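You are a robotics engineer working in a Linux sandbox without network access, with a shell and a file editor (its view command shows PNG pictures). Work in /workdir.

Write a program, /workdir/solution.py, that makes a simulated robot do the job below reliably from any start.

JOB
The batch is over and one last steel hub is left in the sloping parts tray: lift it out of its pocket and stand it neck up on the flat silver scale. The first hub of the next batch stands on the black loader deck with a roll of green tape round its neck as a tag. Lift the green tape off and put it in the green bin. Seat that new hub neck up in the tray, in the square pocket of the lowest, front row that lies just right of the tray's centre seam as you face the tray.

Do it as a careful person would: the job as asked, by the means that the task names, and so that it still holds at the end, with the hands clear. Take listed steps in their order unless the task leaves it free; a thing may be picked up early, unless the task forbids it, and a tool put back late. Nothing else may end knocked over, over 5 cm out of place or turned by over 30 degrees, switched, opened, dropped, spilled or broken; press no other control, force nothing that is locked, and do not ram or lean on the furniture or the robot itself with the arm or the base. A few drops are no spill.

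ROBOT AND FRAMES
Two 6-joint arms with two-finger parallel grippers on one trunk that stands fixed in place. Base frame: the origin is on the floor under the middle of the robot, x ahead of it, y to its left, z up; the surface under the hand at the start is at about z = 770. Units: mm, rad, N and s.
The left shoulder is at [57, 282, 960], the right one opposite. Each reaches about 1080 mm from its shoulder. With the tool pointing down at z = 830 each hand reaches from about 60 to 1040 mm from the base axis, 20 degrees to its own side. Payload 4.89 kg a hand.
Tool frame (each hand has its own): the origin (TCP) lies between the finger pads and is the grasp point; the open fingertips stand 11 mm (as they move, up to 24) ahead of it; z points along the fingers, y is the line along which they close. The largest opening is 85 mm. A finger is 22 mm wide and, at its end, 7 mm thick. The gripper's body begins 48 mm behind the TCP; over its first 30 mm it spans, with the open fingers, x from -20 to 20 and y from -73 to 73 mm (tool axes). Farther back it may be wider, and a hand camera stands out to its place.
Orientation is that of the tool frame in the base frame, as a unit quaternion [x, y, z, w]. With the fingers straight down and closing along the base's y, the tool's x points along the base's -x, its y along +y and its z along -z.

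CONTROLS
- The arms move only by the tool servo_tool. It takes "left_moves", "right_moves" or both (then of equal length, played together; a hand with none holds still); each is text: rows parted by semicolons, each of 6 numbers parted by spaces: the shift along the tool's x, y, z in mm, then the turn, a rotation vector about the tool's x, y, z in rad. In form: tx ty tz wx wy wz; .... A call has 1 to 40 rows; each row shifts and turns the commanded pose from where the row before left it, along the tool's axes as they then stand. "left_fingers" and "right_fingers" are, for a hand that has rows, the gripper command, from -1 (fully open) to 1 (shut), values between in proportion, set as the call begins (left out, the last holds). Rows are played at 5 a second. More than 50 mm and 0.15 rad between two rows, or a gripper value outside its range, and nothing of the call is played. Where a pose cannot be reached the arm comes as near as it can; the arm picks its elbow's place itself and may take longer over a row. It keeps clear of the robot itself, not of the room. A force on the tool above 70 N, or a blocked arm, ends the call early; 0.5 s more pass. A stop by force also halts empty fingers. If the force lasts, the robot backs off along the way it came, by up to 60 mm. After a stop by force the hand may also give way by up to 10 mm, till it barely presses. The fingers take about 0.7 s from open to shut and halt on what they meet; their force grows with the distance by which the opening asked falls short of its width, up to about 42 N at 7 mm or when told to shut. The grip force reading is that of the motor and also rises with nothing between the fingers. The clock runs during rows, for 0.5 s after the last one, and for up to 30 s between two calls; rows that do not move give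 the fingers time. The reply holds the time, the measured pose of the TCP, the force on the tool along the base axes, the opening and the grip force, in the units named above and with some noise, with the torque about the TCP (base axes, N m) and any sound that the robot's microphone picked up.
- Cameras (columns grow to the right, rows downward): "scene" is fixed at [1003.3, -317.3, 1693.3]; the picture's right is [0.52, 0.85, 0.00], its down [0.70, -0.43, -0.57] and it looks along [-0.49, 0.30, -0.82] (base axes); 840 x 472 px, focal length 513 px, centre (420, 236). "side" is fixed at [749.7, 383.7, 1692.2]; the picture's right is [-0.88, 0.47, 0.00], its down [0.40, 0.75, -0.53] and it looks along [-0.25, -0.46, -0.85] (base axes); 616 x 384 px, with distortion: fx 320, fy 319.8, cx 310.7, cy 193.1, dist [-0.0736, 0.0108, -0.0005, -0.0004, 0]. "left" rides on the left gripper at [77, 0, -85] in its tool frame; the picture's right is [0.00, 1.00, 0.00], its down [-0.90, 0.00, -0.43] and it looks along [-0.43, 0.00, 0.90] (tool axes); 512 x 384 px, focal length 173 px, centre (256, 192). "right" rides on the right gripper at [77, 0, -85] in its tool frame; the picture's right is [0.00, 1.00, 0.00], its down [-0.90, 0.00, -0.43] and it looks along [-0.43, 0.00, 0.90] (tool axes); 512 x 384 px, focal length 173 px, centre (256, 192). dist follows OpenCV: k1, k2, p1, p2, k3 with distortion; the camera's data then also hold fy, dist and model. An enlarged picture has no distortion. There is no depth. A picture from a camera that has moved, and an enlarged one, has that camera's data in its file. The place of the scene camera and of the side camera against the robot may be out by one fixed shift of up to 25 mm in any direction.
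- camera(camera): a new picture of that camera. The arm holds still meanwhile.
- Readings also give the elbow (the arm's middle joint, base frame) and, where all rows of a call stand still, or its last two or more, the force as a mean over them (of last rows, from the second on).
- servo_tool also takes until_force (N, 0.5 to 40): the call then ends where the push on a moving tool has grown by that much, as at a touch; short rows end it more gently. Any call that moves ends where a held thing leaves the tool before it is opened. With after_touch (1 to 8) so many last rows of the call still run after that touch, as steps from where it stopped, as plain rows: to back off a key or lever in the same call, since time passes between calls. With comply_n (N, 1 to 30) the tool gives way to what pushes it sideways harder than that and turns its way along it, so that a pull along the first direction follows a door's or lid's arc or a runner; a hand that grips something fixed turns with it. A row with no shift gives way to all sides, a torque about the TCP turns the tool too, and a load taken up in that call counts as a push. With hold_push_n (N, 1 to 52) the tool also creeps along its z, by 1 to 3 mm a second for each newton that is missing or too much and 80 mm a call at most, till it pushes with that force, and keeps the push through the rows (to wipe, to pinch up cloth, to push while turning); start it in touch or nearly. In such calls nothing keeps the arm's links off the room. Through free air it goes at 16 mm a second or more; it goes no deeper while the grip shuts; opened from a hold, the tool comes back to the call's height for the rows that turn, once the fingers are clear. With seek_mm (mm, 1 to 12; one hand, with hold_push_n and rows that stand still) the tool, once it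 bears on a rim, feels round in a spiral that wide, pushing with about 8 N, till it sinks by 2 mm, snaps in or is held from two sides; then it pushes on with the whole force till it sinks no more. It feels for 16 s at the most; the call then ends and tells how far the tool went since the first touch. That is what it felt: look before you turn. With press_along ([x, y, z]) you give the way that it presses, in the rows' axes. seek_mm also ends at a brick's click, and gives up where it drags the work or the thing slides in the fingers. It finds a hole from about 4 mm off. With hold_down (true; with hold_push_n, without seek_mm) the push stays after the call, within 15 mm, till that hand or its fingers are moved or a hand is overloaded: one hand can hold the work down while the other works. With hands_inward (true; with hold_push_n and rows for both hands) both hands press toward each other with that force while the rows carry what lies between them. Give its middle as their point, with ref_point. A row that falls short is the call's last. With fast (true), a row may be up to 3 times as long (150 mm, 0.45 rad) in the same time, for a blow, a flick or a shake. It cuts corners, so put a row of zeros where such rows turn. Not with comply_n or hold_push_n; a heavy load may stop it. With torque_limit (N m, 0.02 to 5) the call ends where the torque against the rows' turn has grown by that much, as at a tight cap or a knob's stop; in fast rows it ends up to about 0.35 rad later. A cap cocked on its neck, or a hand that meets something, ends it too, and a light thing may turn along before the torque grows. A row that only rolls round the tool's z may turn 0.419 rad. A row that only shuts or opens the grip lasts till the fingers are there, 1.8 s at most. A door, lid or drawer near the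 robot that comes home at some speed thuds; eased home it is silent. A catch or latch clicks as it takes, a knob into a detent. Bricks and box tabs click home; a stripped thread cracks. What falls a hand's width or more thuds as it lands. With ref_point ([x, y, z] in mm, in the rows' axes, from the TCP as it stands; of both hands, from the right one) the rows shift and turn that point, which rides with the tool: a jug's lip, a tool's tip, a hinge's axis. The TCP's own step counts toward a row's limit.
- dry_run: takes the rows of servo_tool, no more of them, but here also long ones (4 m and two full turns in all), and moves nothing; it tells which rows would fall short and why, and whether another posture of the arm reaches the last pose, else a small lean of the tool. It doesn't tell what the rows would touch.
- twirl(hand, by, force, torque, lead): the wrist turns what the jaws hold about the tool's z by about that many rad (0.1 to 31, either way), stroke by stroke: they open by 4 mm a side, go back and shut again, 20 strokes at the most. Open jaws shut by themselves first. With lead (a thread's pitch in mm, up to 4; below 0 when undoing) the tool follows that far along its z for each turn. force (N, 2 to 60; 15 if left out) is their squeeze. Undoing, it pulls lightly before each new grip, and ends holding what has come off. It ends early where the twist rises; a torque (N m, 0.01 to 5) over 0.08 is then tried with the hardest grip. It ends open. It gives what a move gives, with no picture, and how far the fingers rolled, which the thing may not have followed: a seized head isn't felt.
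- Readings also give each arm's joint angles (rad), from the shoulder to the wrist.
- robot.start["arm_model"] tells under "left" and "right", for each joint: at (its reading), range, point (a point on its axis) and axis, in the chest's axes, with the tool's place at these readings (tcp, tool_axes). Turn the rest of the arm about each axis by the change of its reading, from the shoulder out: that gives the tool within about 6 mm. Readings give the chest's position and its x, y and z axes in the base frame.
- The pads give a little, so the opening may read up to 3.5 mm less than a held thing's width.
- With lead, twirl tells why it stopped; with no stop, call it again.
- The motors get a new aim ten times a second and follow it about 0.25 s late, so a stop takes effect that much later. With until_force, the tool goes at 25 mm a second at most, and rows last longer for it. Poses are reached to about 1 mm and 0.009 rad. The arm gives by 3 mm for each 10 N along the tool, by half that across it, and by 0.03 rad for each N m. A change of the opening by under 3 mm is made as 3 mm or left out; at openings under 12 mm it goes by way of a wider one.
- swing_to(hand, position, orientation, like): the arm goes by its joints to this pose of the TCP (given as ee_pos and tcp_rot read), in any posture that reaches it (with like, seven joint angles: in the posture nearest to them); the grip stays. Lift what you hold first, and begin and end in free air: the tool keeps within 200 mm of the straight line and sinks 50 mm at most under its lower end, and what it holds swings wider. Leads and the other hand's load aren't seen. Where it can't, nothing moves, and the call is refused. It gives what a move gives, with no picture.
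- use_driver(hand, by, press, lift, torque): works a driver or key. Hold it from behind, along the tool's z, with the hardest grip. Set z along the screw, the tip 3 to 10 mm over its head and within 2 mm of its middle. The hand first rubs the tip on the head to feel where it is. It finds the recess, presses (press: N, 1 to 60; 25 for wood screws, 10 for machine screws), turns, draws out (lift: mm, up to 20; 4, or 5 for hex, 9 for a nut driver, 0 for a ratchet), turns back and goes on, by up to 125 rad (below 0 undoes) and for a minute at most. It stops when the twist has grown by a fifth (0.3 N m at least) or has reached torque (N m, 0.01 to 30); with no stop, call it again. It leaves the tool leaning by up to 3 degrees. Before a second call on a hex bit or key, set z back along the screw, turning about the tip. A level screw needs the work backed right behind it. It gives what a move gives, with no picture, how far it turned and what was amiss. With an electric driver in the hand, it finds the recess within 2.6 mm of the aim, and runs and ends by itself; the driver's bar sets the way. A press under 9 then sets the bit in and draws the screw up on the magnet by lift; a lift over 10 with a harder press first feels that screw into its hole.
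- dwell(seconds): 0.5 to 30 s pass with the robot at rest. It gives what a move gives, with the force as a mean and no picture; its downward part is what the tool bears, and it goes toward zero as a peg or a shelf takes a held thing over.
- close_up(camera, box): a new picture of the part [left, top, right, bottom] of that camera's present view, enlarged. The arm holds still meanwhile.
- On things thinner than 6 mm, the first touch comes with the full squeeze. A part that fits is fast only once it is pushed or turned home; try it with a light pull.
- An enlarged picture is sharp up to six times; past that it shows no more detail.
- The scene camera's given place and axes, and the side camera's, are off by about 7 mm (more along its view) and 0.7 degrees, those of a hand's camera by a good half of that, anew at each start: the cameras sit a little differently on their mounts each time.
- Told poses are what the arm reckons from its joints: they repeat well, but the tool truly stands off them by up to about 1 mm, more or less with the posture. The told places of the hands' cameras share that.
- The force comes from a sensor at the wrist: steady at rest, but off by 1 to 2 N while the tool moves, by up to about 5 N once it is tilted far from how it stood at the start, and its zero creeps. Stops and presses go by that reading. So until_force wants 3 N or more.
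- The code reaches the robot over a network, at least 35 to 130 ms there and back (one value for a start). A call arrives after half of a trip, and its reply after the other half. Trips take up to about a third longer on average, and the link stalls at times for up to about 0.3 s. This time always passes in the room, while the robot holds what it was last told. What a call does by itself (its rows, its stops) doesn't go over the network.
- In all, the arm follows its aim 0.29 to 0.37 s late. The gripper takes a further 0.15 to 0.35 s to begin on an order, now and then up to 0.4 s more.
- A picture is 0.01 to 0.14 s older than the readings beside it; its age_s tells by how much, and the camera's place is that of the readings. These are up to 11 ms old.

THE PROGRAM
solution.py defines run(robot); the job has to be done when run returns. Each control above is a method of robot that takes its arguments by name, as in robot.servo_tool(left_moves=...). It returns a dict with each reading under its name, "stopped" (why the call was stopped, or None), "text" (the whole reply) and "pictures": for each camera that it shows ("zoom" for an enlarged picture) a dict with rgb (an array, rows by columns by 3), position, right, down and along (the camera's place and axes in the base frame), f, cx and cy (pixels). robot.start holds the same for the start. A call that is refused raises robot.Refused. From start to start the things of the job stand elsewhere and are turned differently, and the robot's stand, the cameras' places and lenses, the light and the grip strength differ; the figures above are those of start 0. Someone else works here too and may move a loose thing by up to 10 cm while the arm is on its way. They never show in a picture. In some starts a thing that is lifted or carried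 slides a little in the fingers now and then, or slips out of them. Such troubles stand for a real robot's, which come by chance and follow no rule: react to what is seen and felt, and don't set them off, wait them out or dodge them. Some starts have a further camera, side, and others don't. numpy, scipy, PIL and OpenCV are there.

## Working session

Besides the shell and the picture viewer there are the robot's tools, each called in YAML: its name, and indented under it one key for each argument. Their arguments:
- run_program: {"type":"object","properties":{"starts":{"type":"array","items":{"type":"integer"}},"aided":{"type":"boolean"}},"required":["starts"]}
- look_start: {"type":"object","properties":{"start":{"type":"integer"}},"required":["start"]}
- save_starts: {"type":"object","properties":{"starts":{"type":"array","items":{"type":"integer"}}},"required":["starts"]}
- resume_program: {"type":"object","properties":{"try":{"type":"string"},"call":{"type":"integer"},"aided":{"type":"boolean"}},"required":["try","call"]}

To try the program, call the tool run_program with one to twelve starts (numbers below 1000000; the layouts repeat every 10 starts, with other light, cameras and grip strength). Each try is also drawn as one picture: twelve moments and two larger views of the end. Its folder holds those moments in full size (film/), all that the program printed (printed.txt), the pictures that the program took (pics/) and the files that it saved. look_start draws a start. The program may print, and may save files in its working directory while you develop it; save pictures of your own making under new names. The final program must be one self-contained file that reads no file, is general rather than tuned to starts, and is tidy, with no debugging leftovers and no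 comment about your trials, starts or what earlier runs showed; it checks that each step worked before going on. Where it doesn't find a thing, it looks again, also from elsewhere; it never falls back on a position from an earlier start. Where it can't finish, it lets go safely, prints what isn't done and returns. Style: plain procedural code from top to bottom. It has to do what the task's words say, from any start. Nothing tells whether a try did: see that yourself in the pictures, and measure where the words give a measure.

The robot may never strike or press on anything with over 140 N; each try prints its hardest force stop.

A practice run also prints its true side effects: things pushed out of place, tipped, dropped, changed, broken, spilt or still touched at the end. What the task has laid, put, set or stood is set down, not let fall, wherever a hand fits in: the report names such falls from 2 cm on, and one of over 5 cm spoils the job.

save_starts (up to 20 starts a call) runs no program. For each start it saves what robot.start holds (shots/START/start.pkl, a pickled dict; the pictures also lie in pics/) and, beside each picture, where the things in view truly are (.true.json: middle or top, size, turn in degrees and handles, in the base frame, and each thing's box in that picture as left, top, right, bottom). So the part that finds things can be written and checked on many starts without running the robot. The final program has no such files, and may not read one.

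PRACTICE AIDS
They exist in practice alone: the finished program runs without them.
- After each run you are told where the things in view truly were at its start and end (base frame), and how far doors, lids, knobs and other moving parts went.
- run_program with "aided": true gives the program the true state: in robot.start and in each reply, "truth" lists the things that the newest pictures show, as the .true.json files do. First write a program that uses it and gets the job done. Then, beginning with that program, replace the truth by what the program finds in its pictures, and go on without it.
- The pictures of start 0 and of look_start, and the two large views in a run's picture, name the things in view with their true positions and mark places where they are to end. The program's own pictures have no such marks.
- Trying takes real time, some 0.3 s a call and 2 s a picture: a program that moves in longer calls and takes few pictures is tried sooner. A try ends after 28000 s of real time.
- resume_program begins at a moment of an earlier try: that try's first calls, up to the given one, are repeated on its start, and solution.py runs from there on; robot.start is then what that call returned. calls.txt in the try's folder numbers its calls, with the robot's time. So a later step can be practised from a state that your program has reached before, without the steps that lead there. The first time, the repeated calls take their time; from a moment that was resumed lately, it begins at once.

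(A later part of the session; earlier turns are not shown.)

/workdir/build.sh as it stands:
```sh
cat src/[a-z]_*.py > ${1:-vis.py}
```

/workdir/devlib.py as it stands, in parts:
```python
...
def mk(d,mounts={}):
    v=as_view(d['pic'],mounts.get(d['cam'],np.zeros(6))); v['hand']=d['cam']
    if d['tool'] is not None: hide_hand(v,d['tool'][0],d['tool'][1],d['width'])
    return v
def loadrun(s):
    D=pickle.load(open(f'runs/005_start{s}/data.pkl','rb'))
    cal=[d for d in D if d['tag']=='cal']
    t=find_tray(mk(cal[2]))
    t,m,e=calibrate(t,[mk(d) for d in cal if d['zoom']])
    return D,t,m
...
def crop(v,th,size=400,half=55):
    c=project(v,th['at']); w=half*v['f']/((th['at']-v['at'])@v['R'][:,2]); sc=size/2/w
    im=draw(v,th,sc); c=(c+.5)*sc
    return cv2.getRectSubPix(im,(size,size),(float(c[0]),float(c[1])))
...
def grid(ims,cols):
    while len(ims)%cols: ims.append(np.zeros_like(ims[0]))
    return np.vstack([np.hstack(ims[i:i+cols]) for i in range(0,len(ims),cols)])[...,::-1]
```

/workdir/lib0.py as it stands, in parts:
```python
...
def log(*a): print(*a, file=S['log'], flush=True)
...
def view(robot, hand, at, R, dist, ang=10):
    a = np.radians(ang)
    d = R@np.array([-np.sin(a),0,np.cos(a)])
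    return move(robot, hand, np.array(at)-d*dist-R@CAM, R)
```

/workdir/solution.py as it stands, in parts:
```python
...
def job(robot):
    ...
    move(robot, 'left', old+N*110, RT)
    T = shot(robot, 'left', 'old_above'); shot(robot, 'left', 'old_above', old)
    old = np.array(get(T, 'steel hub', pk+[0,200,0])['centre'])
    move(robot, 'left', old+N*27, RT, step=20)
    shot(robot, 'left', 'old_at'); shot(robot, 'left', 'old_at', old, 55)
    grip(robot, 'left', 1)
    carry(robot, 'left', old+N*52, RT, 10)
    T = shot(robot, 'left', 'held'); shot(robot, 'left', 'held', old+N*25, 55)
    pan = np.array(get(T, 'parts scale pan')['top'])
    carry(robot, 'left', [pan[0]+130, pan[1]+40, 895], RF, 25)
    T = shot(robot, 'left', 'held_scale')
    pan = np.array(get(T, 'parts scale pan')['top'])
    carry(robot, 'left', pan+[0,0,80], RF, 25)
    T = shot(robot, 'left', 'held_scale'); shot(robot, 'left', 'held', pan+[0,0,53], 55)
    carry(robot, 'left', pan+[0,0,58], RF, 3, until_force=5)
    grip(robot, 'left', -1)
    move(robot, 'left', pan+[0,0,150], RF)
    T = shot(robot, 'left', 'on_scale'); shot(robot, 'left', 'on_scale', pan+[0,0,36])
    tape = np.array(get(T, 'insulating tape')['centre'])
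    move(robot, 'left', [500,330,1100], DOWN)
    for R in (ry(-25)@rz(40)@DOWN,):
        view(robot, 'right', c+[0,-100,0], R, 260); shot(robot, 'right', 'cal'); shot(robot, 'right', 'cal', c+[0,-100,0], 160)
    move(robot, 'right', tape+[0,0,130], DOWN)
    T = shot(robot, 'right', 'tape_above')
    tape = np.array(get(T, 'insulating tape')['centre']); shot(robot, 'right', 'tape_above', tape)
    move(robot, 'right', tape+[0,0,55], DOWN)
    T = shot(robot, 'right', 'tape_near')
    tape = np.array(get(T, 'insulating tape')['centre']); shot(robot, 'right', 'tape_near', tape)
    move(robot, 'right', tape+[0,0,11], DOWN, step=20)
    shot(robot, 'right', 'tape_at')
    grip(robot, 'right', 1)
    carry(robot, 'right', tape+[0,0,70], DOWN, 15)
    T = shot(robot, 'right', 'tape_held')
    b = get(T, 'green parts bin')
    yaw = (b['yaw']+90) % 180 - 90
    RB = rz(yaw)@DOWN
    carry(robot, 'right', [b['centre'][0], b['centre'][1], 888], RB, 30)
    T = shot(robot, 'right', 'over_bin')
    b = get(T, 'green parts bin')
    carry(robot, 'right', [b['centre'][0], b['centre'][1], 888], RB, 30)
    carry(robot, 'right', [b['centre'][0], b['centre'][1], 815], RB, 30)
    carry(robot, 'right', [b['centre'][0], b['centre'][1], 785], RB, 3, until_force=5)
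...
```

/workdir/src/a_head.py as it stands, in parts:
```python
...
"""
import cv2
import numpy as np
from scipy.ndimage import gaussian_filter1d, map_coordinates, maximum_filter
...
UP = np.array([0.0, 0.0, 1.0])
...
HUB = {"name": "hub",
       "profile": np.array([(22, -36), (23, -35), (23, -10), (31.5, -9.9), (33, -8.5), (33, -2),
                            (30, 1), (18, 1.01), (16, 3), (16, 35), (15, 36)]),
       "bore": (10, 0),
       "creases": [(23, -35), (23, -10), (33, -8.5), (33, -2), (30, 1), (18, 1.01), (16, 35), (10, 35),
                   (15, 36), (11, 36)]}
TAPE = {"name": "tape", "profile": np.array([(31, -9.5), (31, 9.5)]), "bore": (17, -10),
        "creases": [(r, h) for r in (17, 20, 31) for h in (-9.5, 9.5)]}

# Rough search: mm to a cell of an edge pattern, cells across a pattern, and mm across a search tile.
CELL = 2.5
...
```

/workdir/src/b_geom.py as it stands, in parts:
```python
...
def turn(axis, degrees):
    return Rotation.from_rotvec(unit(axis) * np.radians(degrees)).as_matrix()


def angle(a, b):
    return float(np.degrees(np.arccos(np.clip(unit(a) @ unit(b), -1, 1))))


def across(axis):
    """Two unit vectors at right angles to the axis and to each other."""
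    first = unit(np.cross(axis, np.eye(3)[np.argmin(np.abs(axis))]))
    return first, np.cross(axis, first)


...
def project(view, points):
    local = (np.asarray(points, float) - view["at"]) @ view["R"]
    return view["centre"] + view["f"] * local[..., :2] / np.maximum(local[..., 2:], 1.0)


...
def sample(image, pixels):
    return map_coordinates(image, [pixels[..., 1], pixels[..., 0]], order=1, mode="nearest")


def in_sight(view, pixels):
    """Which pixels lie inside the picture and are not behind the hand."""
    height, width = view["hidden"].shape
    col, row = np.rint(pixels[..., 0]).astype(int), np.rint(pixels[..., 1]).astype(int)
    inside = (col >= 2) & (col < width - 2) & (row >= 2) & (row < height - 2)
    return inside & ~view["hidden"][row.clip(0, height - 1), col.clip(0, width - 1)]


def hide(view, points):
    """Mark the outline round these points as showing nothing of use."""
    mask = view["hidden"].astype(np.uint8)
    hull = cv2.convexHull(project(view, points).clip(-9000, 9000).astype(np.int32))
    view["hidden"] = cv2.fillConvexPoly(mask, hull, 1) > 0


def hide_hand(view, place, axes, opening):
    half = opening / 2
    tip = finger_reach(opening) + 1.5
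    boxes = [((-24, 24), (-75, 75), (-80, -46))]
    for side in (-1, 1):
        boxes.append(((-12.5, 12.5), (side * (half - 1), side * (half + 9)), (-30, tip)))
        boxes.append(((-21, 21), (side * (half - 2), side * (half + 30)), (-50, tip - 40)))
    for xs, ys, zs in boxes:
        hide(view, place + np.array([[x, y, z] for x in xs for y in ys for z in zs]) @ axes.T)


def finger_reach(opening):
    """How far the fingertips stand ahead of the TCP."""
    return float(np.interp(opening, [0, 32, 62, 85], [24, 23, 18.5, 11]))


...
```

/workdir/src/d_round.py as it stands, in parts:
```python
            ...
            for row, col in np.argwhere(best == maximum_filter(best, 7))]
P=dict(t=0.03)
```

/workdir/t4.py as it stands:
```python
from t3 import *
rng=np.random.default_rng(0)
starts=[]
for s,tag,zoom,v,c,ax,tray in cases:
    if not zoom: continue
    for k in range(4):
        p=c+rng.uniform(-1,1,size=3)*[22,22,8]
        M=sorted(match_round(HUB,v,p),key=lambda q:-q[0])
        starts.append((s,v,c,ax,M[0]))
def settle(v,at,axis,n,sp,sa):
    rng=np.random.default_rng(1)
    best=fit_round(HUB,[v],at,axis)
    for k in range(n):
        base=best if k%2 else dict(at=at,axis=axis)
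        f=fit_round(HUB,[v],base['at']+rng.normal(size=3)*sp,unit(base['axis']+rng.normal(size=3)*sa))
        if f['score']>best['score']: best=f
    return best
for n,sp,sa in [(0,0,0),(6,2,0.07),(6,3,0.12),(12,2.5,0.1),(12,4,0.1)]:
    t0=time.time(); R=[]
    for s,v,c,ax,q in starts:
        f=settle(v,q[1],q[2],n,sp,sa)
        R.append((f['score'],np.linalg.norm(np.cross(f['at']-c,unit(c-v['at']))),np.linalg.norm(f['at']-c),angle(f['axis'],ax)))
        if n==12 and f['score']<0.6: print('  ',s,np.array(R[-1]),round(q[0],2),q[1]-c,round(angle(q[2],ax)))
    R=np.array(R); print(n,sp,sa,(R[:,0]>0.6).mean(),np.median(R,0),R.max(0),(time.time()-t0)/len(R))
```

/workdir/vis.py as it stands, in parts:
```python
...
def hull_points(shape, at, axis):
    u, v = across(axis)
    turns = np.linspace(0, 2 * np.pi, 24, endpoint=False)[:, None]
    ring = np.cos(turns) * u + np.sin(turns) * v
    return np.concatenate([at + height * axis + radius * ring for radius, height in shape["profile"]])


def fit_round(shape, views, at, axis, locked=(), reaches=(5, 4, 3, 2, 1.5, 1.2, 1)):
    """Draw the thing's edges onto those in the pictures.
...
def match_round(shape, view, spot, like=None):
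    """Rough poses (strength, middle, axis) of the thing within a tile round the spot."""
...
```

```bash
cd /workdir && python3 - <<'E'
src=open('/workdir/t4.py').read().split("for n,sp,sa in")[0]
exec(src)
ims=[];seen=set()
for s,v,c,ax,q in starts:
    f=settle(v,q[1],q[2],0,0,0)
    if (np.linalg.norm(f['at']-c)>5 or angle(f['axis'],ax)>3) and id(v) not in seen:
        seen.add(id(v)); g=fit_round(HUB,[v],c,ax)
        print(s,f['at']-c,angle(f['axis'],ax),f['score'],'| from ref',g['at']-c,angle(g['axis'],ax),g['score'],'start',q[1]-c,angle(q[2],ax))
        ims+=[crop(v,f,380,48),crop(v,g,380,48)]
cv2.imwrite('v/a.png',grid(ims[:12],4))
E
```

```text
15 [ 0.41 -0.24  0.51] 7.499910334041526 0.3503552959899814 | from ref [ 0.01 -0.21 -1.01] 0.3426149372914605 0.5071941163237293 start [ 1.78 -0.52 -1.15] 4.309669589019946
16 [-0.07 -1.21 -5.18] 1.1794992610753874 0.3771947265864166 | from ref [ 0.02 -1.23 -5.77] 1.1100110015116955 0.37308755239948777 start [-0.61  0.81  8.55] 4.1365740576193
16 [0.46 0.1  2.72] 6.78324495596909 0.5269586413837322 | from ref [ 0.14  0.02 -0.05] 0.07568619260119532 0.7797790791250027 start [-0.25  0.22  3.11] 6.367737438228623
18 [-0.42  0.68  0.05] 7.687183571500714 0.5345533788796221 | from ref [ 0.03  0.07 -0.31] 0.04301088457609837 0.7932902838262706 start [ 0.45  1.06 -0.24] 7.3692167923303655
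20 [  0.51  -1.22 -11.39] 3.1482979385147614 0.4062535413111265 | from ref [-0.03  0.01  1.1 ] 0.19918866304755733 0.6385343051403322 start [ 2.28 -1.64 -9.8 ] 8.819242870331724
21 [ -1.32  -0.33 -11.64] 8.444893865791931 0.3495607288176471 | from ref [ -2.17   0.39 -10.21] 1.4324440106887435 0.43775482170508884 start [ 0.58 -2.02  0.48] 9.103144671939418
21 [-0.63 -0.5   0.95] 7.88304909754127 0.5213668019035769 | from ref [-0.15  0.12  0.42] 0.1285080550049647 0.7743729349025009 start [ 0.14 -0.12 -6.56] 6.051356351009133
```

View /workdir/v/a.png

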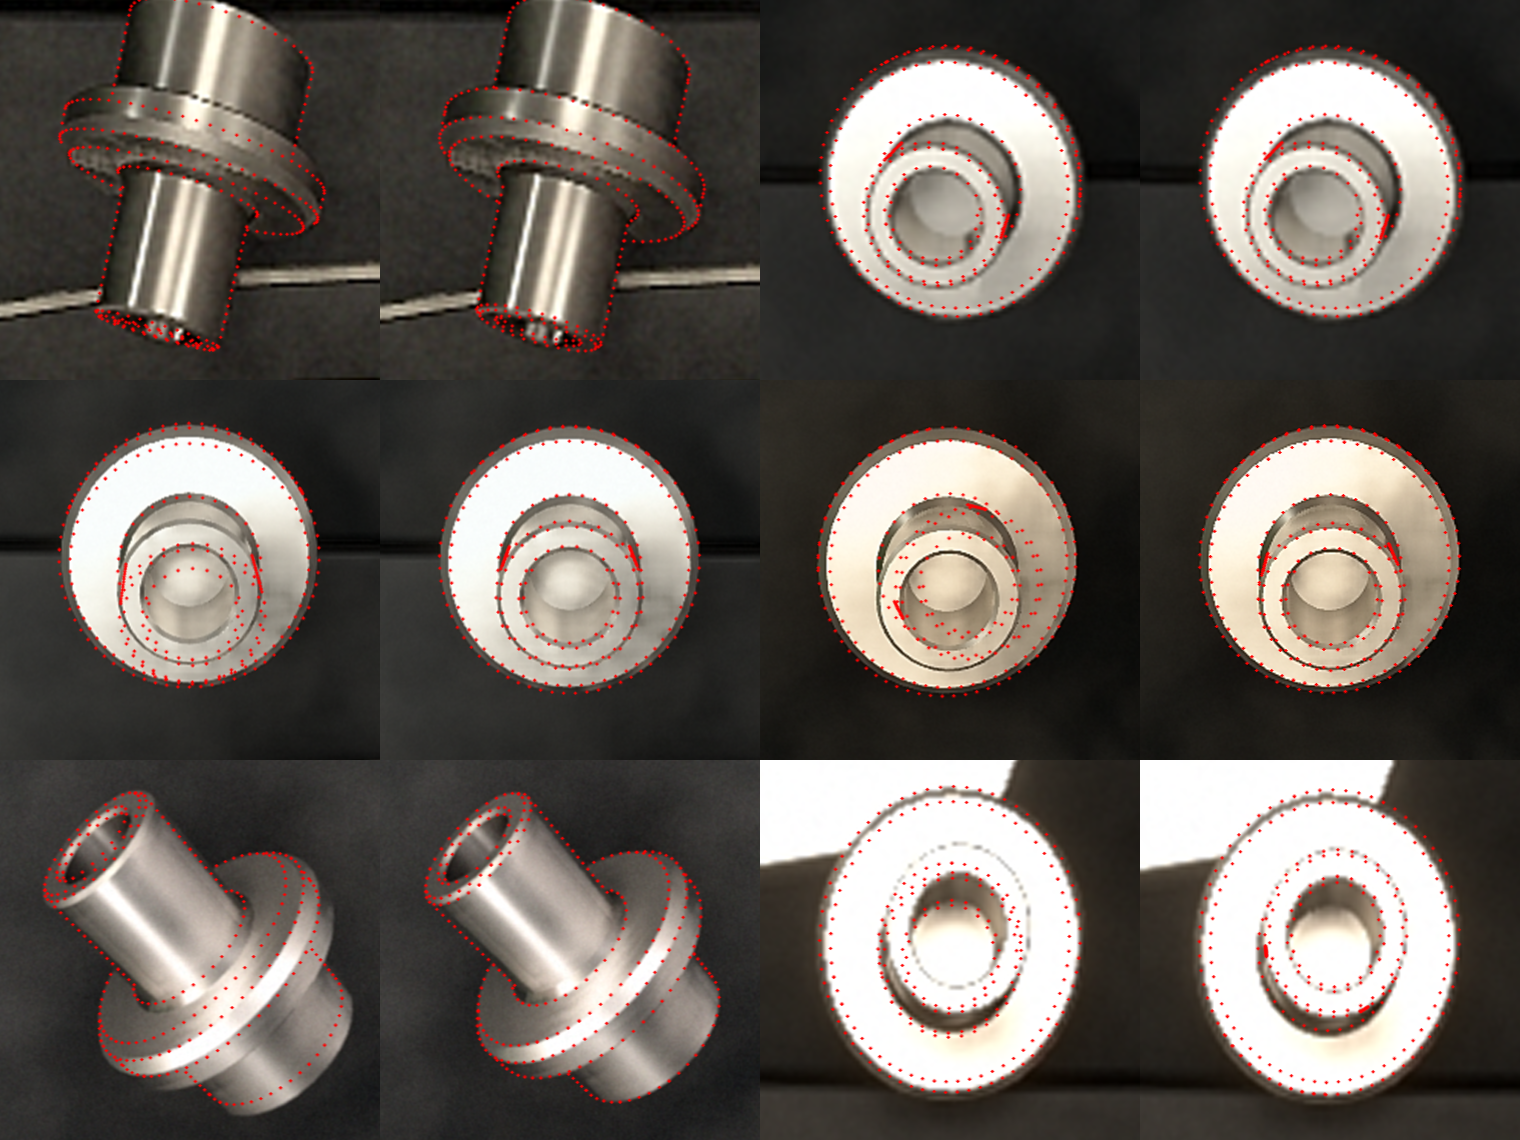

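```bash
cd /workdir && python3 - <<'E'
p='src/b_geom.py'; s=open(p).read()
i=s.index("def hide_hand"); j=s.index("def finger_reach")
s=s[:i]+'''def hand_boxes(opening):
    """The fingers, their links and the gripper's body, as x, y and z ranges in the tool frame."""
    half, tip = opening / 2, finger_reach(opening)
    boxes = [((-21, 21), (-half - 31, half + 31), (-80, -50))]
    for side in (-1, 1):
        boxes.append(((-11.5, 11.5), (side * half, side * (half + 8)), (tip - 45, tip)))
        boxes.append(((-15, 15), (side * half, side * (half + 27)), (-50, tip - 47)))
    return boxes


def hide_hand(view, place, axes, opening):
    for box in hand_boxes(opening):
        hide(view, place + np.array(list(product(*box))) @ axes.T)
    view["hidden"] = maximum_filter(view["hidden"], 2 * int(view["f"] / 100) + 1)


'''+s[j:]
open(p,'w').write(s)
p='src/a_head.py'; s=open(p).read()
s=s.replace("import cv2\n","from itertools import product\n\nimport cv2\n")
open(p,'w').write(s)
p='src/d_round.py'; s=open(p).read()
s=s.replace("P['t']","0.04").replace("P=dict(t=0.03)\n","")
open(p,'w').write(s)
E
sh build.sh; python3 - <<'E'
import os,sys; os.chdir('/workdir'); sys.path.insert(0,'.')
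from devlib import *
D,tray,m=loadrun(17)
ims=[]
for tag,z in (('old_at',0),('held',0),('held',1),('tape_at',0),('tape_held',0),('over_bin',0),('held_scale',0),('in_bin',1),('over_pocket',0)):
    d=[d for d in D if d['tag']==tag and d['zoom']==bool(z)][-1]
    v=mk(d,m); im=(255*(v['rgb']/255.)**0.6).astype(np.uint8)
    cs=cv2.findContours(v['hidden'].astype(np.uint8),cv2.RETR_LIST,cv2.CHAIN_APPROX_NONE)[0]
    cv2.drawContours(im,cs,-1,(255,255,0),1); ims.append(im)
cv2.imwrite('v/a.png',grid(ims,3))
E
```

```text
(no output)
```

View /workdir/v/a.png

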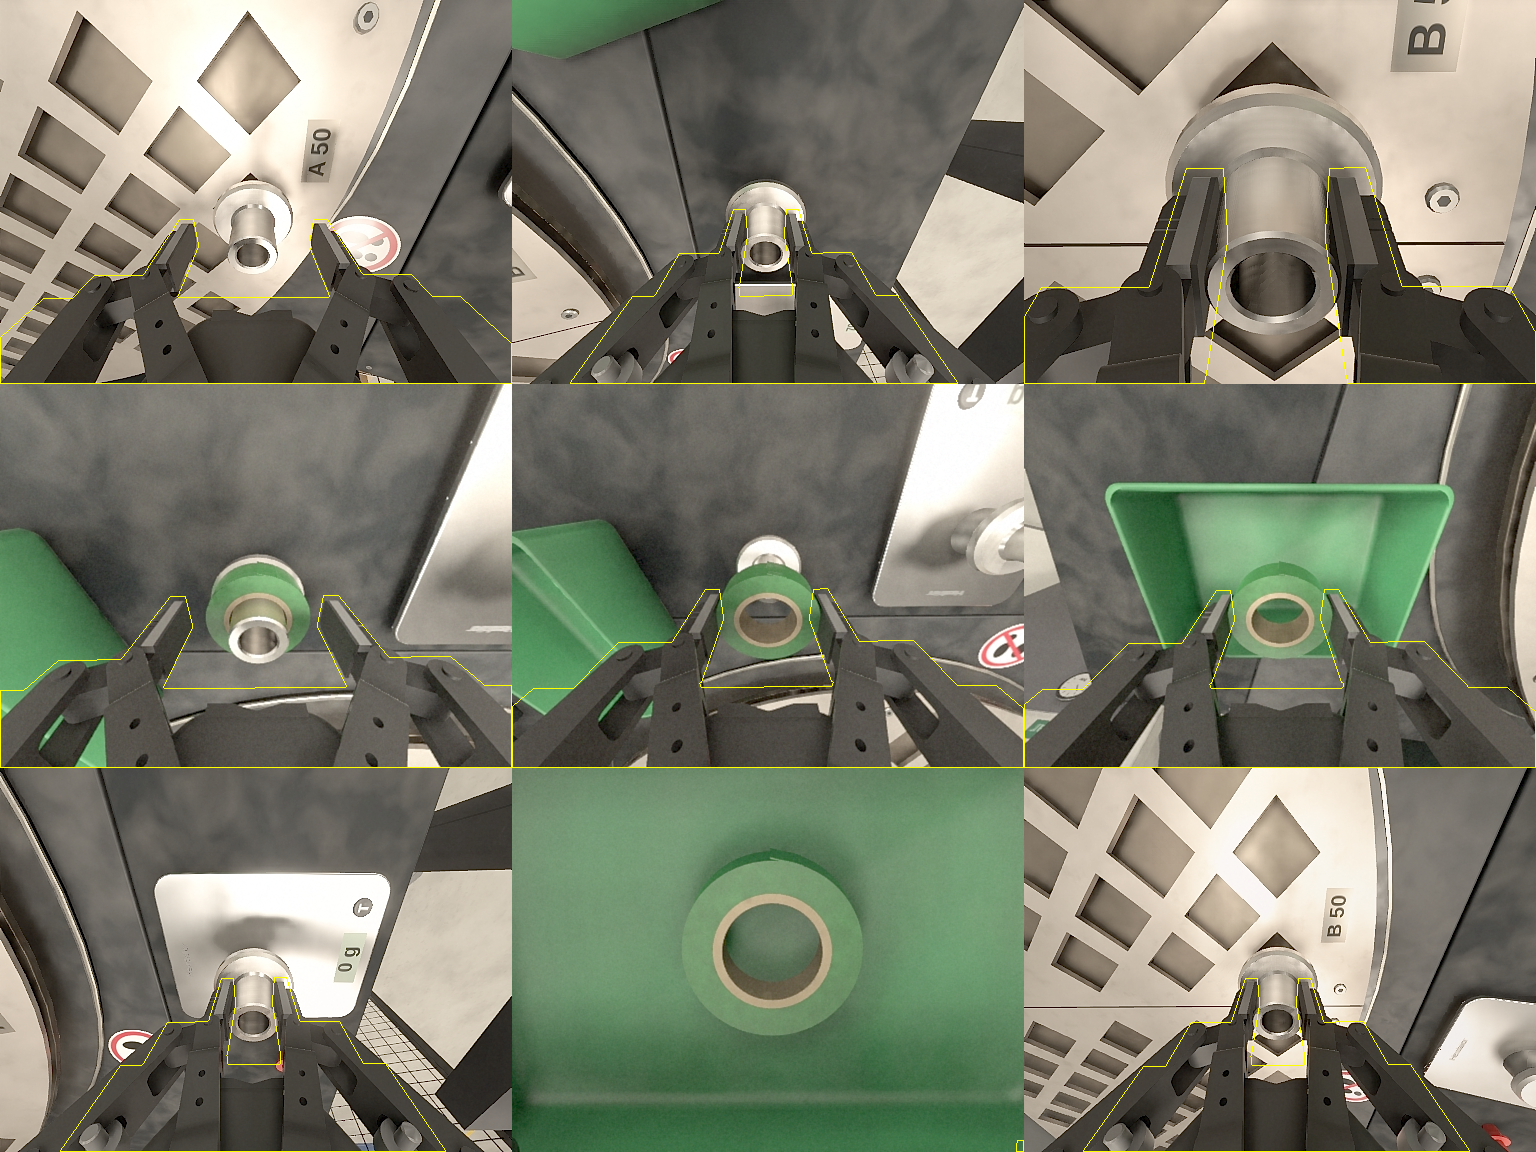

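```bash
cd /workdir && python3 - <<'E'
p='src/b_geom.py'; s=open(p).read()
s=s.replace('''        boxes.append(((-15, 15), (side * half, side * (half + 27)), (-50, tip - 47)))
''','''        boxes.append(((-11.5, 11.5), (side * half, side * (half + 14)), (tip - 45, tip - 22)))
        boxes.append(((-15, 15), (side * half, side * (half + 27)), (-50, tip - 45)))
''')
open(p,'w').write(s)
p='src/a_head.py'; s=open(p).read()
s=s.replace('''# Rough search''','''# Rectangular things: length and width, and the height of the top over the deck.
SCALE = {"name": "scale", "size": np.array([220.0, 170.0]), "height": 18.0}
BIN = {"name": "bin", "size": np.array([220.0, 150.0]), "height": 80.0}
PAN_MIDDLE = np.array([18.0, 0.0, 0.0])
TARE_KEY = np.array([-86.0, -55.0, 0.0])

# Rough search''')
open(p,'w').write(s)
E
cat > src/e_flat.py <<'E'


# ---------------------------------------------------------------- scale, bin and coloured things

def tint(view, channel):
    """How strongly each pixel leans to red (0) or green (1), from 0 to 1."""
    rgb = cv2.GaussianBlur(view["rgb"].astype(np.float32), (0, 0), 0.7)
    lead = rgb[..., channel] - np.delete(rgb, channel, 2).max(2)
    return (lead / (rgb[..., channel] + 12) / 0.08 - 0.7).clip(0, 1)


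def from_above(view, image, middle, half, step):
    """The image redrawn on a level square round the middle: places, values and what is in sight."""
    ticks = np.arange(-half, half + 1, step)
    places = middle + np.stack(np.meshgrid(ticks, ticks, [0], indexing="ij"), -1)[:, :, 0]
    pixels = project(view, places)
    return places, sample(image, pixels), in_sight(view, pixels)


def find_box(shape, view, near, half):
    """The scale or the bin within half (mm) of a place at the height of its top, or None."""
    step = 4.0
    places, match, seen = from_above(view, tint(view, 1), near, half + 160, step)
    if seen.sum() < 500:
        return None
    if shape is SCALE:
        shade = np.log(sample(view["grey"], project(view, places)) + 10)
        match = ((shade - np.percentile(shade[seen], 25) - 0.3) / 0.4).clip(0, 1) * (1 - match)
    field = np.float32((2 * match - 1) * seen)
    grid = np.stack(np.meshgrid(*[np.arange(-40, 41) * step] * 2, indexing="ij"), -1)
    best = (0.0, None, None)
    for yaw in range(-90, 90, 3):
        axes = turn(UP, yaw)
        beyond = (np.abs(grid @ axes[:2, :2]) - shape["size"] / 2).max(2)
        band = np.float32(np.clip(-beyond / step, -1, 1) * np.clip((14 - np.abs(beyond)) / step, 0, 1))
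        band = np.where(band > 0, band / band[band > 0].sum(), -band / band[band < 0].sum()) / 2
        fit = cv2.matchTemplate(field, band, cv2.TM_CCORR)
        row, col = np.unravel_index(fit.argmax(), fit.shape)
        if fit[row, col] > best[0]:
            best = (fit[row, col], {"shape": shape, "at": places[row + 40, col + 40], "R": axes},
                    (np.abs(band) * seen[row:row + 81, col:col + 81]).sum())
    fit, box, share = best
    return None if fit < 0.38 or fit < 0.6 * share else dict(box, score=float(fit))


def pan_middle(view, scale):
    """The middle of the scale's pan, which lies away from the end with the dark tare key."""
    darkness = []
    for end in (1, -1):
        _, shade, seen = from_above(view, view["grey"], scale["at"] + end * scale["R"] @ TARE_KEY, 16, 2.0)
        darkness.append(np.log(np.percentile(shade, 90) / (np.percentile(shade, 10) + 1)) if seen.all() else 0)
    if max(darkness) < 0.3:
        return scale["at"]
    return scale["at"] + np.sign(darkness[0] - darkness[1]) * scale["R"] @ PAN_MIDDLE


def patches(view, channel, near, half, least, most):
    """Middles of the compact red (0) or green (1) patches that are least to most mm long."""
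    places, strength, seen = from_above(view, tint(view, channel), near, half, 3.0)
    mask = cv2.morphologyEx(np.uint8((strength > 0.9) & seen), cv2.MORPH_CLOSE, np.ones((3, 3)))
    count, labels, boxes, _ = cv2.connectedComponentsWithStats(mask)
    return [places[labels == k].mean(0) for k in range(1, count)
            if least < 3 * boxes[k, 2:4].max() < most and boxes[k, 4] > 0.3 * boxes[k, 2:4].max() ** 2]
E
sh build.sh
cat > t5.py <<'E'
from devlib import *
for s in range(13,23):
    D,tray,m=loadrun(s)
    T={}
    for d in D:
        for t in d['truth']: T[t['name']]=t
        if d['zoom']: continue
        v=mk(d,m); out=[]
        if d['tag'] in ('held_scale',) :
            tool=d['tool']; hide(v,hull_points(HUB,tool[0]+27*tool[1][:,2],-tool[1][:,2]))
        if d['tag'] in ('over_bin',) :
            tool=d['tool']; hide(v,hull_points(TAPE,tool[0]+11*tool[1][:,2],-tool[1][:,2]))
        for shape,name,tags in ((SCALE,'parts scale',('survey','held_scale','on_scale')),(BIN,'green parts bin',('survey','over_bin','in_bin'))):
            if d['tag'] not in tags: continue
            t0=time.time()
            near=np.array([550,0,770+shape['height']]) if d['tag']=='survey' else np.r_[np.array(T[name]['centre'][:2])+[70,50],770+shape['height']]
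            b=find_box(shape,v,near,600 if d['tag']=='survey' else 140)
            if b is None: out.append(shape['name']+' None'); continue
            if name not in T: out.append(name+' ?? '+str(b['at'])); continue
            yaw=np.degrees(np.arctan2(b['R'][1,0],b['R'][0,0]))
            o=f"{shape['name']} {(b['at']-T[name]['centre'])[:2].round()} {(yaw-T[name]['yaw']+180)%180-90:.0f} {b['score']:.2f}"
            if shape is SCALE: o+=f" pan {(pan_middle(v,b)-b['at'])[0]:.0f}"
            out.append(o)
        if d['tag']=='survey':
            out.append('green '+str([(p-T['insulating tape']['centre'])[:2].round() for p in patches(v,1,np.array([550,0,820]),600,40,110)]))
            out.append('red '+str([p[:2].round() for p in patches(v,0,np.array([550,0,790]),600,15,60)]))
        if out: print(s,d['tag'],d['cam'][0],' | '.join(out).replace('array',''))
E
python3 t5.py | head -60
```

```text
13 survey r scale [ 0. -4.] -3 0.83 pan 18 | bin [-2.  2.] -2 0.84 | green [([ 1., -2.])] | red [([484., 326.])]
13 survey l scale [0. 0.] 0 0.90 pan 18 | bin [-2. 66.] -2 0.55 | green [([-2.,  2.])] | red [([481., 359.])]
13 survey s scale [ 24. -12.] 0 0.81 pan 0 | bin [26.  2.] 1 0.62 | green [([ 23., -12.])] | red [([1030.,  480.])]
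13 held_scale l scale [2. 2.] 0 0.65 pan 0
13 held_scale l scale [ 2. -2.] 0 0.63 pan 18
13 on_scale l scale [ 2. -2.] 0 0.85 pan 18
13 over_bin r bin [-2. -2.] -2 0.70
13 in_bin r bin [-2. -2.] -2 0.80
14 survey r scale [ 0. -4.] 0 0.80 pan 18 | bin [ 3. -7.] 0 0.67 | green [([ 2., -2.])] | red [([922., 426.])]
14 survey l scale [0. 0.] 0 0.85 pan 0 | bin None | green [([ 0., -0.]), ([ 504., -559.])] | red [([481., 358.]), ([ 941., -271.]), ([1099.,  -52.]), ([1099.,  220.]), ([1100.,  350.]), ([1100.,  475.])]
14 survey s scale [-4. -4.] 0 0.90 pan 0 | bin None | green [([0., 0.])] | red [([479., 355.])]
14 held_scale l scale [ 2. -2.] 0 0.66 pan 0
14 held_scale l scale [ 2. -2.] 0 0.69 pan 18
14 on_scale l scale [ 2. -2.] 0 0.90 pan 18
14 over_bin r bin [ 2. -2.] 0 0.70
14 in_bin r bin [ 2. -2.] 0 0.79
15 survey r scale [-4. -4.] 0 0.82 pan 18 | bin [-2.  1.] -1 0.68 | green [([ 1., -2.])] | red [([478., 326.])]
15 survey l scale [0. 0.] 0 0.89 pan 18 | bin None | green [([-1.,  3.])] | red [([479., 358.]), ([867.,  28.]), ([ 934., -267.]), ([1046.,  158.]), ([1062.,  -94.]), ([1078.,  174.])]
15 survey s scale [-4. -8.] 0 0.90 pan 18 | bin [38. -7.] -88 0.61 | green [([-6., -9.])] | red [([478., 355.])]
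15 held_scale l scale [ 2. -2.] 0 0.71 pan 18
15 held_scale l scale [-2. -2.] 0 0.69 pan 18
15 on_scale l scale [-2. -2.] 0 0.90 pan 18
15 over_bin r bin [-2. -2.] 2 0.69
15 in_bin r bin [-2. -2.] 2 0.78
16 survey r scale [ 0. -4.] 0 0.83 pan 18 | bin None | green [([ 1., -1.])] | red [([964., 557.]), ([963., 526.]), ([994., 548.])]
16 survey l scale [0. 0.] 0 0.89 pan 18 | bin None | green [([-0., -0.])] | red [([481., 358.])]
16 survey s scale [4. 4.] 0 0.94 pan 18 | bin None | green [([11.,  3.])] | red [([484., 365.])]
16 held_scale l scale [ 2. -2.] 0 0.66 pan 0
16 held_scale l scale [ 2. -2.] 0 0.66 pan 18
16 on_scale l scale [-2. -2.] 0 0.89 pan 18
16 over_bin r bin [ 2. -2.] 1 0.69
16 in_bin r bin [-2. -2.] 1 0.78
17 survey r parts scale ?? [562. 180. 788.] | bin [4. 4.] -0 0.65 | green [([ 1., -3.])] | red [([531., 334.]), ([920., 226.]), ([1002., -191.]), ([1056.,  -59.]), ([1076., -246.]), ([1085.,    4.]), ([1096., -107.]), ([1101., -263.])]
17 survey l scale [2. 0.] 0 0.94 pan 18 | bin [ 0. -4.] -0 0.62 | green [([-3.,  3.])] | red [([531., 359.])]
17 survey s scale [-10. -16.] 0 0.88 pan 18 | bin None | green [([ -6., -18.])] | red [([520., 344.])]
17 held_scale l scale [2. 2.] 0 0.69 pan 0
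17 held_scale l scale [ 2. -2.] 0 0.69 pan 18
17 on_scale l scale [2. 2.] 0 0.87 pan 18
17 over_bin r bin [2. 2.] -0 0.73
17 in_bin r bin [2. 2.] -0 0.83
18 survey r scale [-2.  0.] 0 0.86 pan 18 | bin [1. 2.] -1 0.90 | green [([-0., -1.])] | red [([530., 335.]), ([991., 428.])]
18 survey l scale [-2.  0.] 0 0.93 pan 18 | bin None | green [([-4.,  4.])] | red [([530., 360.]), ([875., 208.]), ([1066.,   23.]), ([1066.,  160.]), ([1066.,  281.])]
18 survey s scale [18. 12.] 0 0.96 pan 0 | bin [21. 14.] -1 0.63 | green [([20., 20.])] | red [([   2., -429.]), ([547., 372.]), ([852., 196.]), ([1134.,  210.])]
18 held_scale l scale [2. 2.] 0 0.65 pan 0
18 held_scale l scale [-2. -2.] 0 0.66 pan 18
18 on_scale l scale [-2.  2.] 0 0.87 pan 18
18 over_bin r bin [-2.  2.] -1 0.70
18 in_bin r bin [2. 2.] -1 0.81
19 survey r scale [ 0. -2.] 0 0.76 pan 18 | bin [-1.  2.] -1 0.78 | green [([ 1., -2.])] | red [([910., 464.]), ([1027.,  -61.])]
19 survey l scale [0. 2.] 0 0.83 pan 0 | bin None | green [([-0., -1.])] | red [([481., 411.])]
19 survey s scale [-8. 10.] 0 0.91 pan 0 | bin [-9.  6.] 2 0.66 | green [([-220., -583.]), ([-140., -581.])] | red [([ -41., -279.]), ([471., 421.]), ([772., 295.]), ([814., 110.]), ([1071., -447.])]
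19 held_scale l scale [2. 2.] 0 0.74 pan 0
19 held_scale l scale [-2. -2.] 0 0.67 pan 18
19 on_scale l scale [-2.  2.] 0 0.86 pan 18
19 over_bin r bin [2. 2.] -1 0.68
19 in_bin r bin [-2.  2.] -1 0.77
20 survey r scale [-2. -4.] 0 0.88 pan 18 | bin [6. 0.] 1 0.61 | green [([ 1., -0.])] | red []
20 survey l scale [-2.  0.] 0 0.82 pan 0 | bin [-2. 84.] 7 0.46 | green [([ 1., -1.])] | red [([430., 358.]), ([ 936., -287.]), ([1006.,    6.]), ([1075.,  -79.]), ([1092.,  365.]), ([1112.,  488.])]
20 survey s scale [ 2. -4.] 0 0.82 pan 0 | bin None | green [([12.,  1.])] | red [([435., 361.])]
20 held_scale l scale [ 2. -2.] 0 0.64 pan 0
```

```bash
cd /workdir && python3 - <<'E'
p='src/e_flat.py'; s=open(p).read()
s=s.replace('''    """How strongly each pixel leans to red (0) or green (1), from 0 to 1."""
''','''    """How surely each pixel is red (channel 0) or green (channel 1), from 0 to 1."""
''').replace('''    return (lead / (rgb[..., channel] + 12) / 0.08 - 0.7).clip(0, 1)''','''    return ((lead / (rgb[..., channel] + 12) - (0.3, 0.06)[channel]) / 0.08).clip(0, 1)''')
s=s.replace("fit < 0.6 * share","fit < 0.58 * share")
open(p,'w').write(s)
E
sh build.sh
cat > t6.py <<'E'
from devlib import *
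ims=[]
def green(v,at,axis):
    u,w=across(axis); t=np.linspace(0,2*np.pi,24,endpoint=False)[:,None]
    px=project(v,at+25.5*(np.cos(t)*u+np.sin(t)*w)); ok=in_sight(v,px)
    return sample(tint(v,1),px)[ok].mean()
for s in range(13,23):
    D,tray,m=loadrun(s)
    for tags in (('tape_above',),('tape_near',),('tape_above','tape_near'),('in_bin',)):
        F=[d for d in D if d['tag'] in tags and d['zoom']]
        if not F: continue
        V=[mk(d,m) for d in F]
        T=[t for t in F[0]['truth'] if t['name']=='insulating tape'][0]; c=np.array(T['centre'])
        M=sorted(match_round(TAPE,V[0],c+[10,15,0]),key=lambda q:-q[0])
        q=M[0]; ax=q[2]*np.sign(q[2][2])
        a=fit_round(TAPE,V,q[1],ax); b=fit_round(TAPE,V,q[1],UP)
        print(s,tags,[round(x[0],2) for x in M[:2]],round(angle(ax,UP)),'|',a['at']-c,round(angle(a['axis'],UP),1),round(a['score'],2),'|',b['at']-c,round(angle(b['axis'],UP),1),round(b['score'],2),'g',round(green(V[0],b['at'],UP),2))
        if s in (13,14,19) and len(tags)==1: ims.append(crop(V[0],b,380,48))
cv2.imwrite('v/a.png',grid(ims,3))
E
python3 t6.py
```

```text
13 ('tape_above',) [0.93, 0.7] 21 | [ 2.49  0.83 -0.17] 15.3 0.49 | [-0.39  0.68  0.48] 1.0 0.63 g 0.83
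13 ('tape_near',) [0.88, 0.64] 35 | [4.08 1.31 2.66] 23.8 0.44 | [-0.1   0.78  0.27] 0.6 0.65 g 0.71
13 ('tape_above', 'tape_near') [0.93, 0.7] 21 | [2.16 0.83 0.24] 12.0 0.41 | [-0.3   0.72  0.47] 0.7 0.63 g 0.84
13 ('in_bin',) [0.84, 0.56] 6 | [ 0.23  1.27 -1.35] 10.7 0.51 | [ 0.3   1.19 -1.43] 10.2 0.51 g 1.0
14 ('tape_above',) [0.93, 0.72] 30 | [ 3.55 -0.4   1.79] 17.5 0.48 | [ 0.41 -0.87  2.15] 1.1 0.65 g 0.8
14 ('tape_near',) [0.84, 0.7] 33 | [5.06 0.   2.15] 20.9 0.4 | [3.78 0.39 4.3 ] 19.7 0.37 g 0.75
14 ('tape_above', 'tape_near') [0.93, 0.72] 30 | [ 3.38 -0.22  2.96] 16.4 0.42 | [ 0.64 -0.54  1.49] 1.0 0.6 g 0.8
14 ('in_bin',) [0.83, 0.55] 6 | [ 0.45  1.51 -0.19] 10.8 0.5 | [ 0.44  1.51 -0.19] 10.8 0.5 g 1.0
15 ('tape_above',) [0.93, 0.7] 22 | [ 2.7  -1.29  0.08] 16.1 0.49 | [ 2.34 -1.25 -0.62] 12.7 0.49 g 0.96
15 ('tape_near',) [0.86, 0.67] 38 | [ 4.85 -1.03  1.39] 26.0 0.41 | [-0.2  -1.35  0.2 ] 1.0 0.66 g 0.71
15 ('tape_above', 'tape_near') [0.93, 0.7] 22 | [ 2.42 -1.32  1.47] 14.8 0.42 | [-0.23 -1.29  0.3 ] 1.0 0.65 g 0.81
15 ('in_bin',) [0.82, 0.55] 7 | [ 0.58  1.83 -0.93] 13.5 0.47 | [ 0.84  1.59 -1.41] 11.5 0.49 g 1.0
16 ('tape_above',) [0.94, 0.73] 25 | [ 2.74 -0.32 -0.31] 14.9 0.5 | [ 2.28 -0.35 -1.32] 10.6 0.5 g 0.93
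16 ('tape_near',) [0.85, 0.66] 31 | [ 3.05 -0.12  4.04] 23.0 0.46 | [-0.59 -0.76  2.03] 4.9 0.46 g 0.73
16 ('tape_above', 'tape_near') [0.94, 0.73] 25 | [ 2.48 -0.46  0.46] 13.7 0.44 | [-0.17 -0.61  0.33] 1.0 0.61 g 0.83
16 ('in_bin',) [0.85, 0.56] 5 | [ 0.27 -0.32  0.84] 1.0 0.66 | [ 0.27 -0.32  0.84] 1.0 0.66 g 1.0
17 ('tape_above',) [0.93, 0.73] 22 | [ 2.92  1.25 -0.56] 14.4 0.51 | [ 0.34  1.23 -0.16] 1.0 0.64 g 0.84
17 ('tape_near',) [0.87, 0.66] 35 | [4.34 0.85 2.34] 22.8 0.44 | [ 0.54  1.16 -0.24] 0.9 0.66 g 0.71
17 ('tape_above', 'tape_near') [0.93, 0.73] 22 | [ 2.33  1.26 -0.59] 9.3 0.42 | [ 0.41  1.2  -0.13] 0.9 0.64 g 0.85
17 ('in_bin',) [0.94, 0.48] 12 | [ 2.6  -1.73 -2.06] 16.4 0.51 | [ 2.09 -1.09 -2.66] 9.4 0.57 g 1.0
18 ('tape_above',) [0.94, 0.7] 27 | [ 2.62  1.52 -0.  ] 15.9 0.5 | [-0.32  1.33  0.16] 0.9 0.66 g 0.8
18 ('tape_near',) [0.86, 0.75] 37 | [4.49 1.17 0.95] 25.3 0.41 | [1.72 2.38 1.54] 13.2 0.44 g 0.72
18 ('tape_above', 'tape_near') [0.94, 0.7] 27 | [2.25 1.44 1.22] 14.6 0.45 | [-0.34  1.26 -0.09] 0.7 0.67 g 0.8
18 ('in_bin',) [0.8, 0.54] 10 | [-0.5  4.  -0.6] 19.6 0.43 | [ 0.02  3.26 -2.19] 11.1 0.48 g 1.0
19 ('tape_above',) [0.94, 0.7] 22 | [2.42 1.04 1.41] 15.7 0.49 | [2.12 1.1  0.73] 12.7 0.5 g 0.92
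19 ('tape_near',) [0.86, 0.68] 33 | [4.07 1.01 3.43] 24.2 0.42 | [-0.51  1.01  1.72] 0.8 0.67 g 0.71
19 ('tape_above', 'tape_near') [0.94, 0.7] 22 | [2.28 1.05 3.16] 15.9 0.43 | [-0.53  1.1   1.8 ] 0.8 0.66 g 0.79
19 ('in_bin',) [0.89, 0.63] 5 | [-0.41  1.53  1.98] 0.9 0.7 | [-0.41  1.53  1.98] 0.9 0.7 g 1.0
20 ('tape_above',) [0.93, 0.7] 30 | [ 3.74 -0.16  1.01] 17.9 0.47 | [ 0.56 -0.57  1.17] 1.0 0.64 g 0.8
20 ('tape_near',) [0.85, 0.67] 31 | [ 4.64 -0.36  4.28] 23.1 0.42 | [4.57 0.26 3.29] 18.2 0.35 g 0.75
20 ('tape_above', 'tape_near') [0.93, 0.7] 30 | [ 3.35 -0.11  2.81] 16.7 0.42 | [ 0.63 -0.47  1.24] 0.9 0.63 g 0.81
20 ('in_bin',) [0.89, 0.56] 22 | [3.6  0.53 0.32] 21.3 0.46 | [0.11 0.37 1.51] 0.9 0.68 g 1.0
22 ('tape_above',) [0.93, 0.71] 24 | [ 2.34 -0.06  1.55] 16.5 0.47 | [-0.94  0.11  2.08] 0.7 0.63 g 0.79
22 ('tape_near',) [0.86, 0.66] 33 | [4.28 0.02 4.14] 24.8 0.41 | [ 2.94 -0.18  9.28] 11.9 0.33 g 0.88
22 ('tape_above', 'tape_near') [0.93, 0.71] 24 | [ 2.18 -0.06  1.88] 14.5 0.39 | [-0.7   0.04  1.86] 0.4 0.6 g 0.79
22 ('in_bin',) [0.87, 0.49] 22 | [3.95 0.34 0.57] 21.5 0.45 | [0.25 0.47 2.07] 0.9 0.67 g 1.0
```

View /workdir/v/a.png

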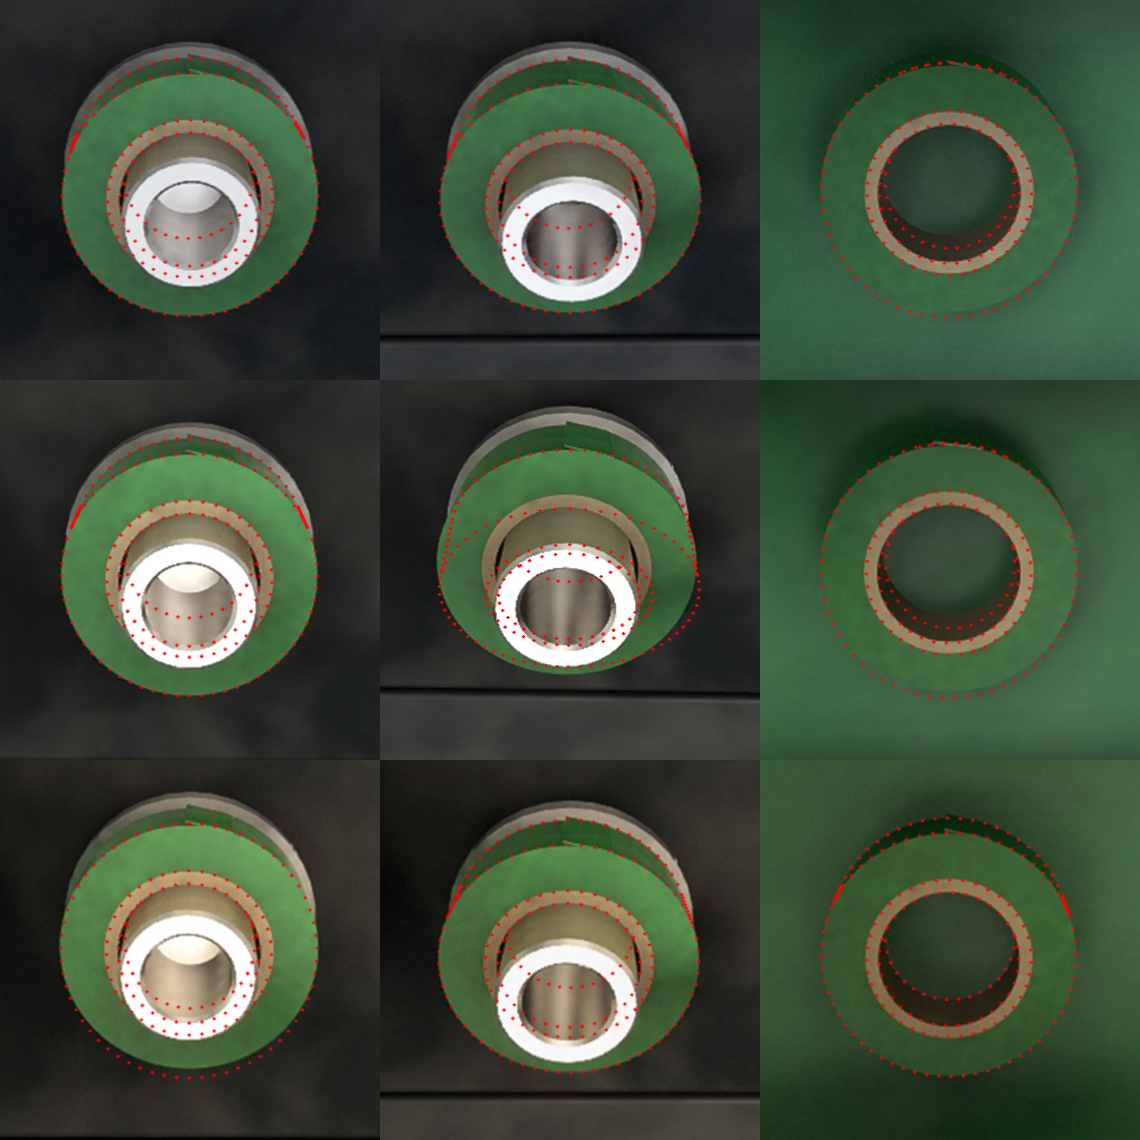

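```bash
cd /workdir && cat runs/005_start*/log.txt | grep -v truth | grep -o "\] [a-zA-Z][^[]*\[" | sed 's/[0-9.]\+/N/g' | sort | uniq -c | sort -rn | head; grep -h "left the tool" -B3 runs/005_start*/log.txt | grep -v truth | cut -c1-220; cp solution.py collect.py
cat > solution.py <<'E'
def run(robot):
    r = robot.dry_run(left_moves="0 0 100 0 0 0; -900 0 0 0 0 0; 900 0 0 0 0 0")
    print({k: v for k, v in r.items() if k not in ('pictures',)})
    r = robot.dry_run(left_moves="0 0 100 0 0 0; 0 0 0 0 0 2.0; 0 0 0 0 0 2.0")
    print(r['text'])
    r = robot.dry_run(left_moves="0 0 100 0 0 0; 0 0 0 0 0.3 0")
    print({k: v for k, v in r.items() if k not in ('pictures',)})
    r = robot.dry_run(left_moves="0 -470 80 0 0 0")
    print(r['text'])
    r = robot.servo_tool(left_moves="0 0 10 0 0 0; 0 0 0 0 0 0; 0 0 0 0 0 0", left_fingers=-0.4)
    print(r['text'], list(r))
    r = robot.dwell(seconds=0.5)
    print(r['text'])
    print({k: (v.shape if hasattr(v,'shape') and k=='rgb' else v) for k, v in robot.start['pictures']['left'].items()})
E
```

```text
    367 ] roterr [
    367 ] at [
    339 ] None [
     17 ] stopped in row N (left hand): the force on the tool changed by as much as was asked; the commanded pose now lies on the row's line, as far along as the tool got [
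      9 ] stopped in row N (right hand): the force on the tool changed by as much as was asked; the commanded pose now lies on the row's line, as far along as the tool got [
      2 ] stopped in row N (left hand): the held thing left the tool; the commanded pose is now the measured one [
grip left 1 31.9 21.9 [1.4, 0.8, 0.8] 74.0 None
75.2 left to [560. -30. 851.] at [560.3 -30.2 851. ] roterr [-0.    -0.006  0.003] None [0.1, 0.3, -7.0] 31.9 21.8 []
77.2 left to [659.  34. 832.] at [658.4  35.  831.9] roterr [ 0.     0.003 -0.007] stopped in row 5 (left hand): the held thing left the tool; the commanded pose is now the measured one [-0.2, 0.1, 0.7] 0.0 17.5 []
--
grip left 1 32.1 26.1 [-2.6, -0.5, 0.2] 19.8 None
21.0 left to [763.5 266.  916.2] at [763.5 265.9 916.7] roterr [0.005 0.001 0.007] None [-2.4, 0.6, 0.3] 32.1 26.4 []
22.8 left to [608. 220. 895.] at [664.5 236.7 902.5] roterr [0.103 0.001 0.003] stopped in row 5 (left hand): the held thing left the tool; the commanded pose is now the measured one [0.5, -0.2, 0.0] 0.0 21.1 []
```

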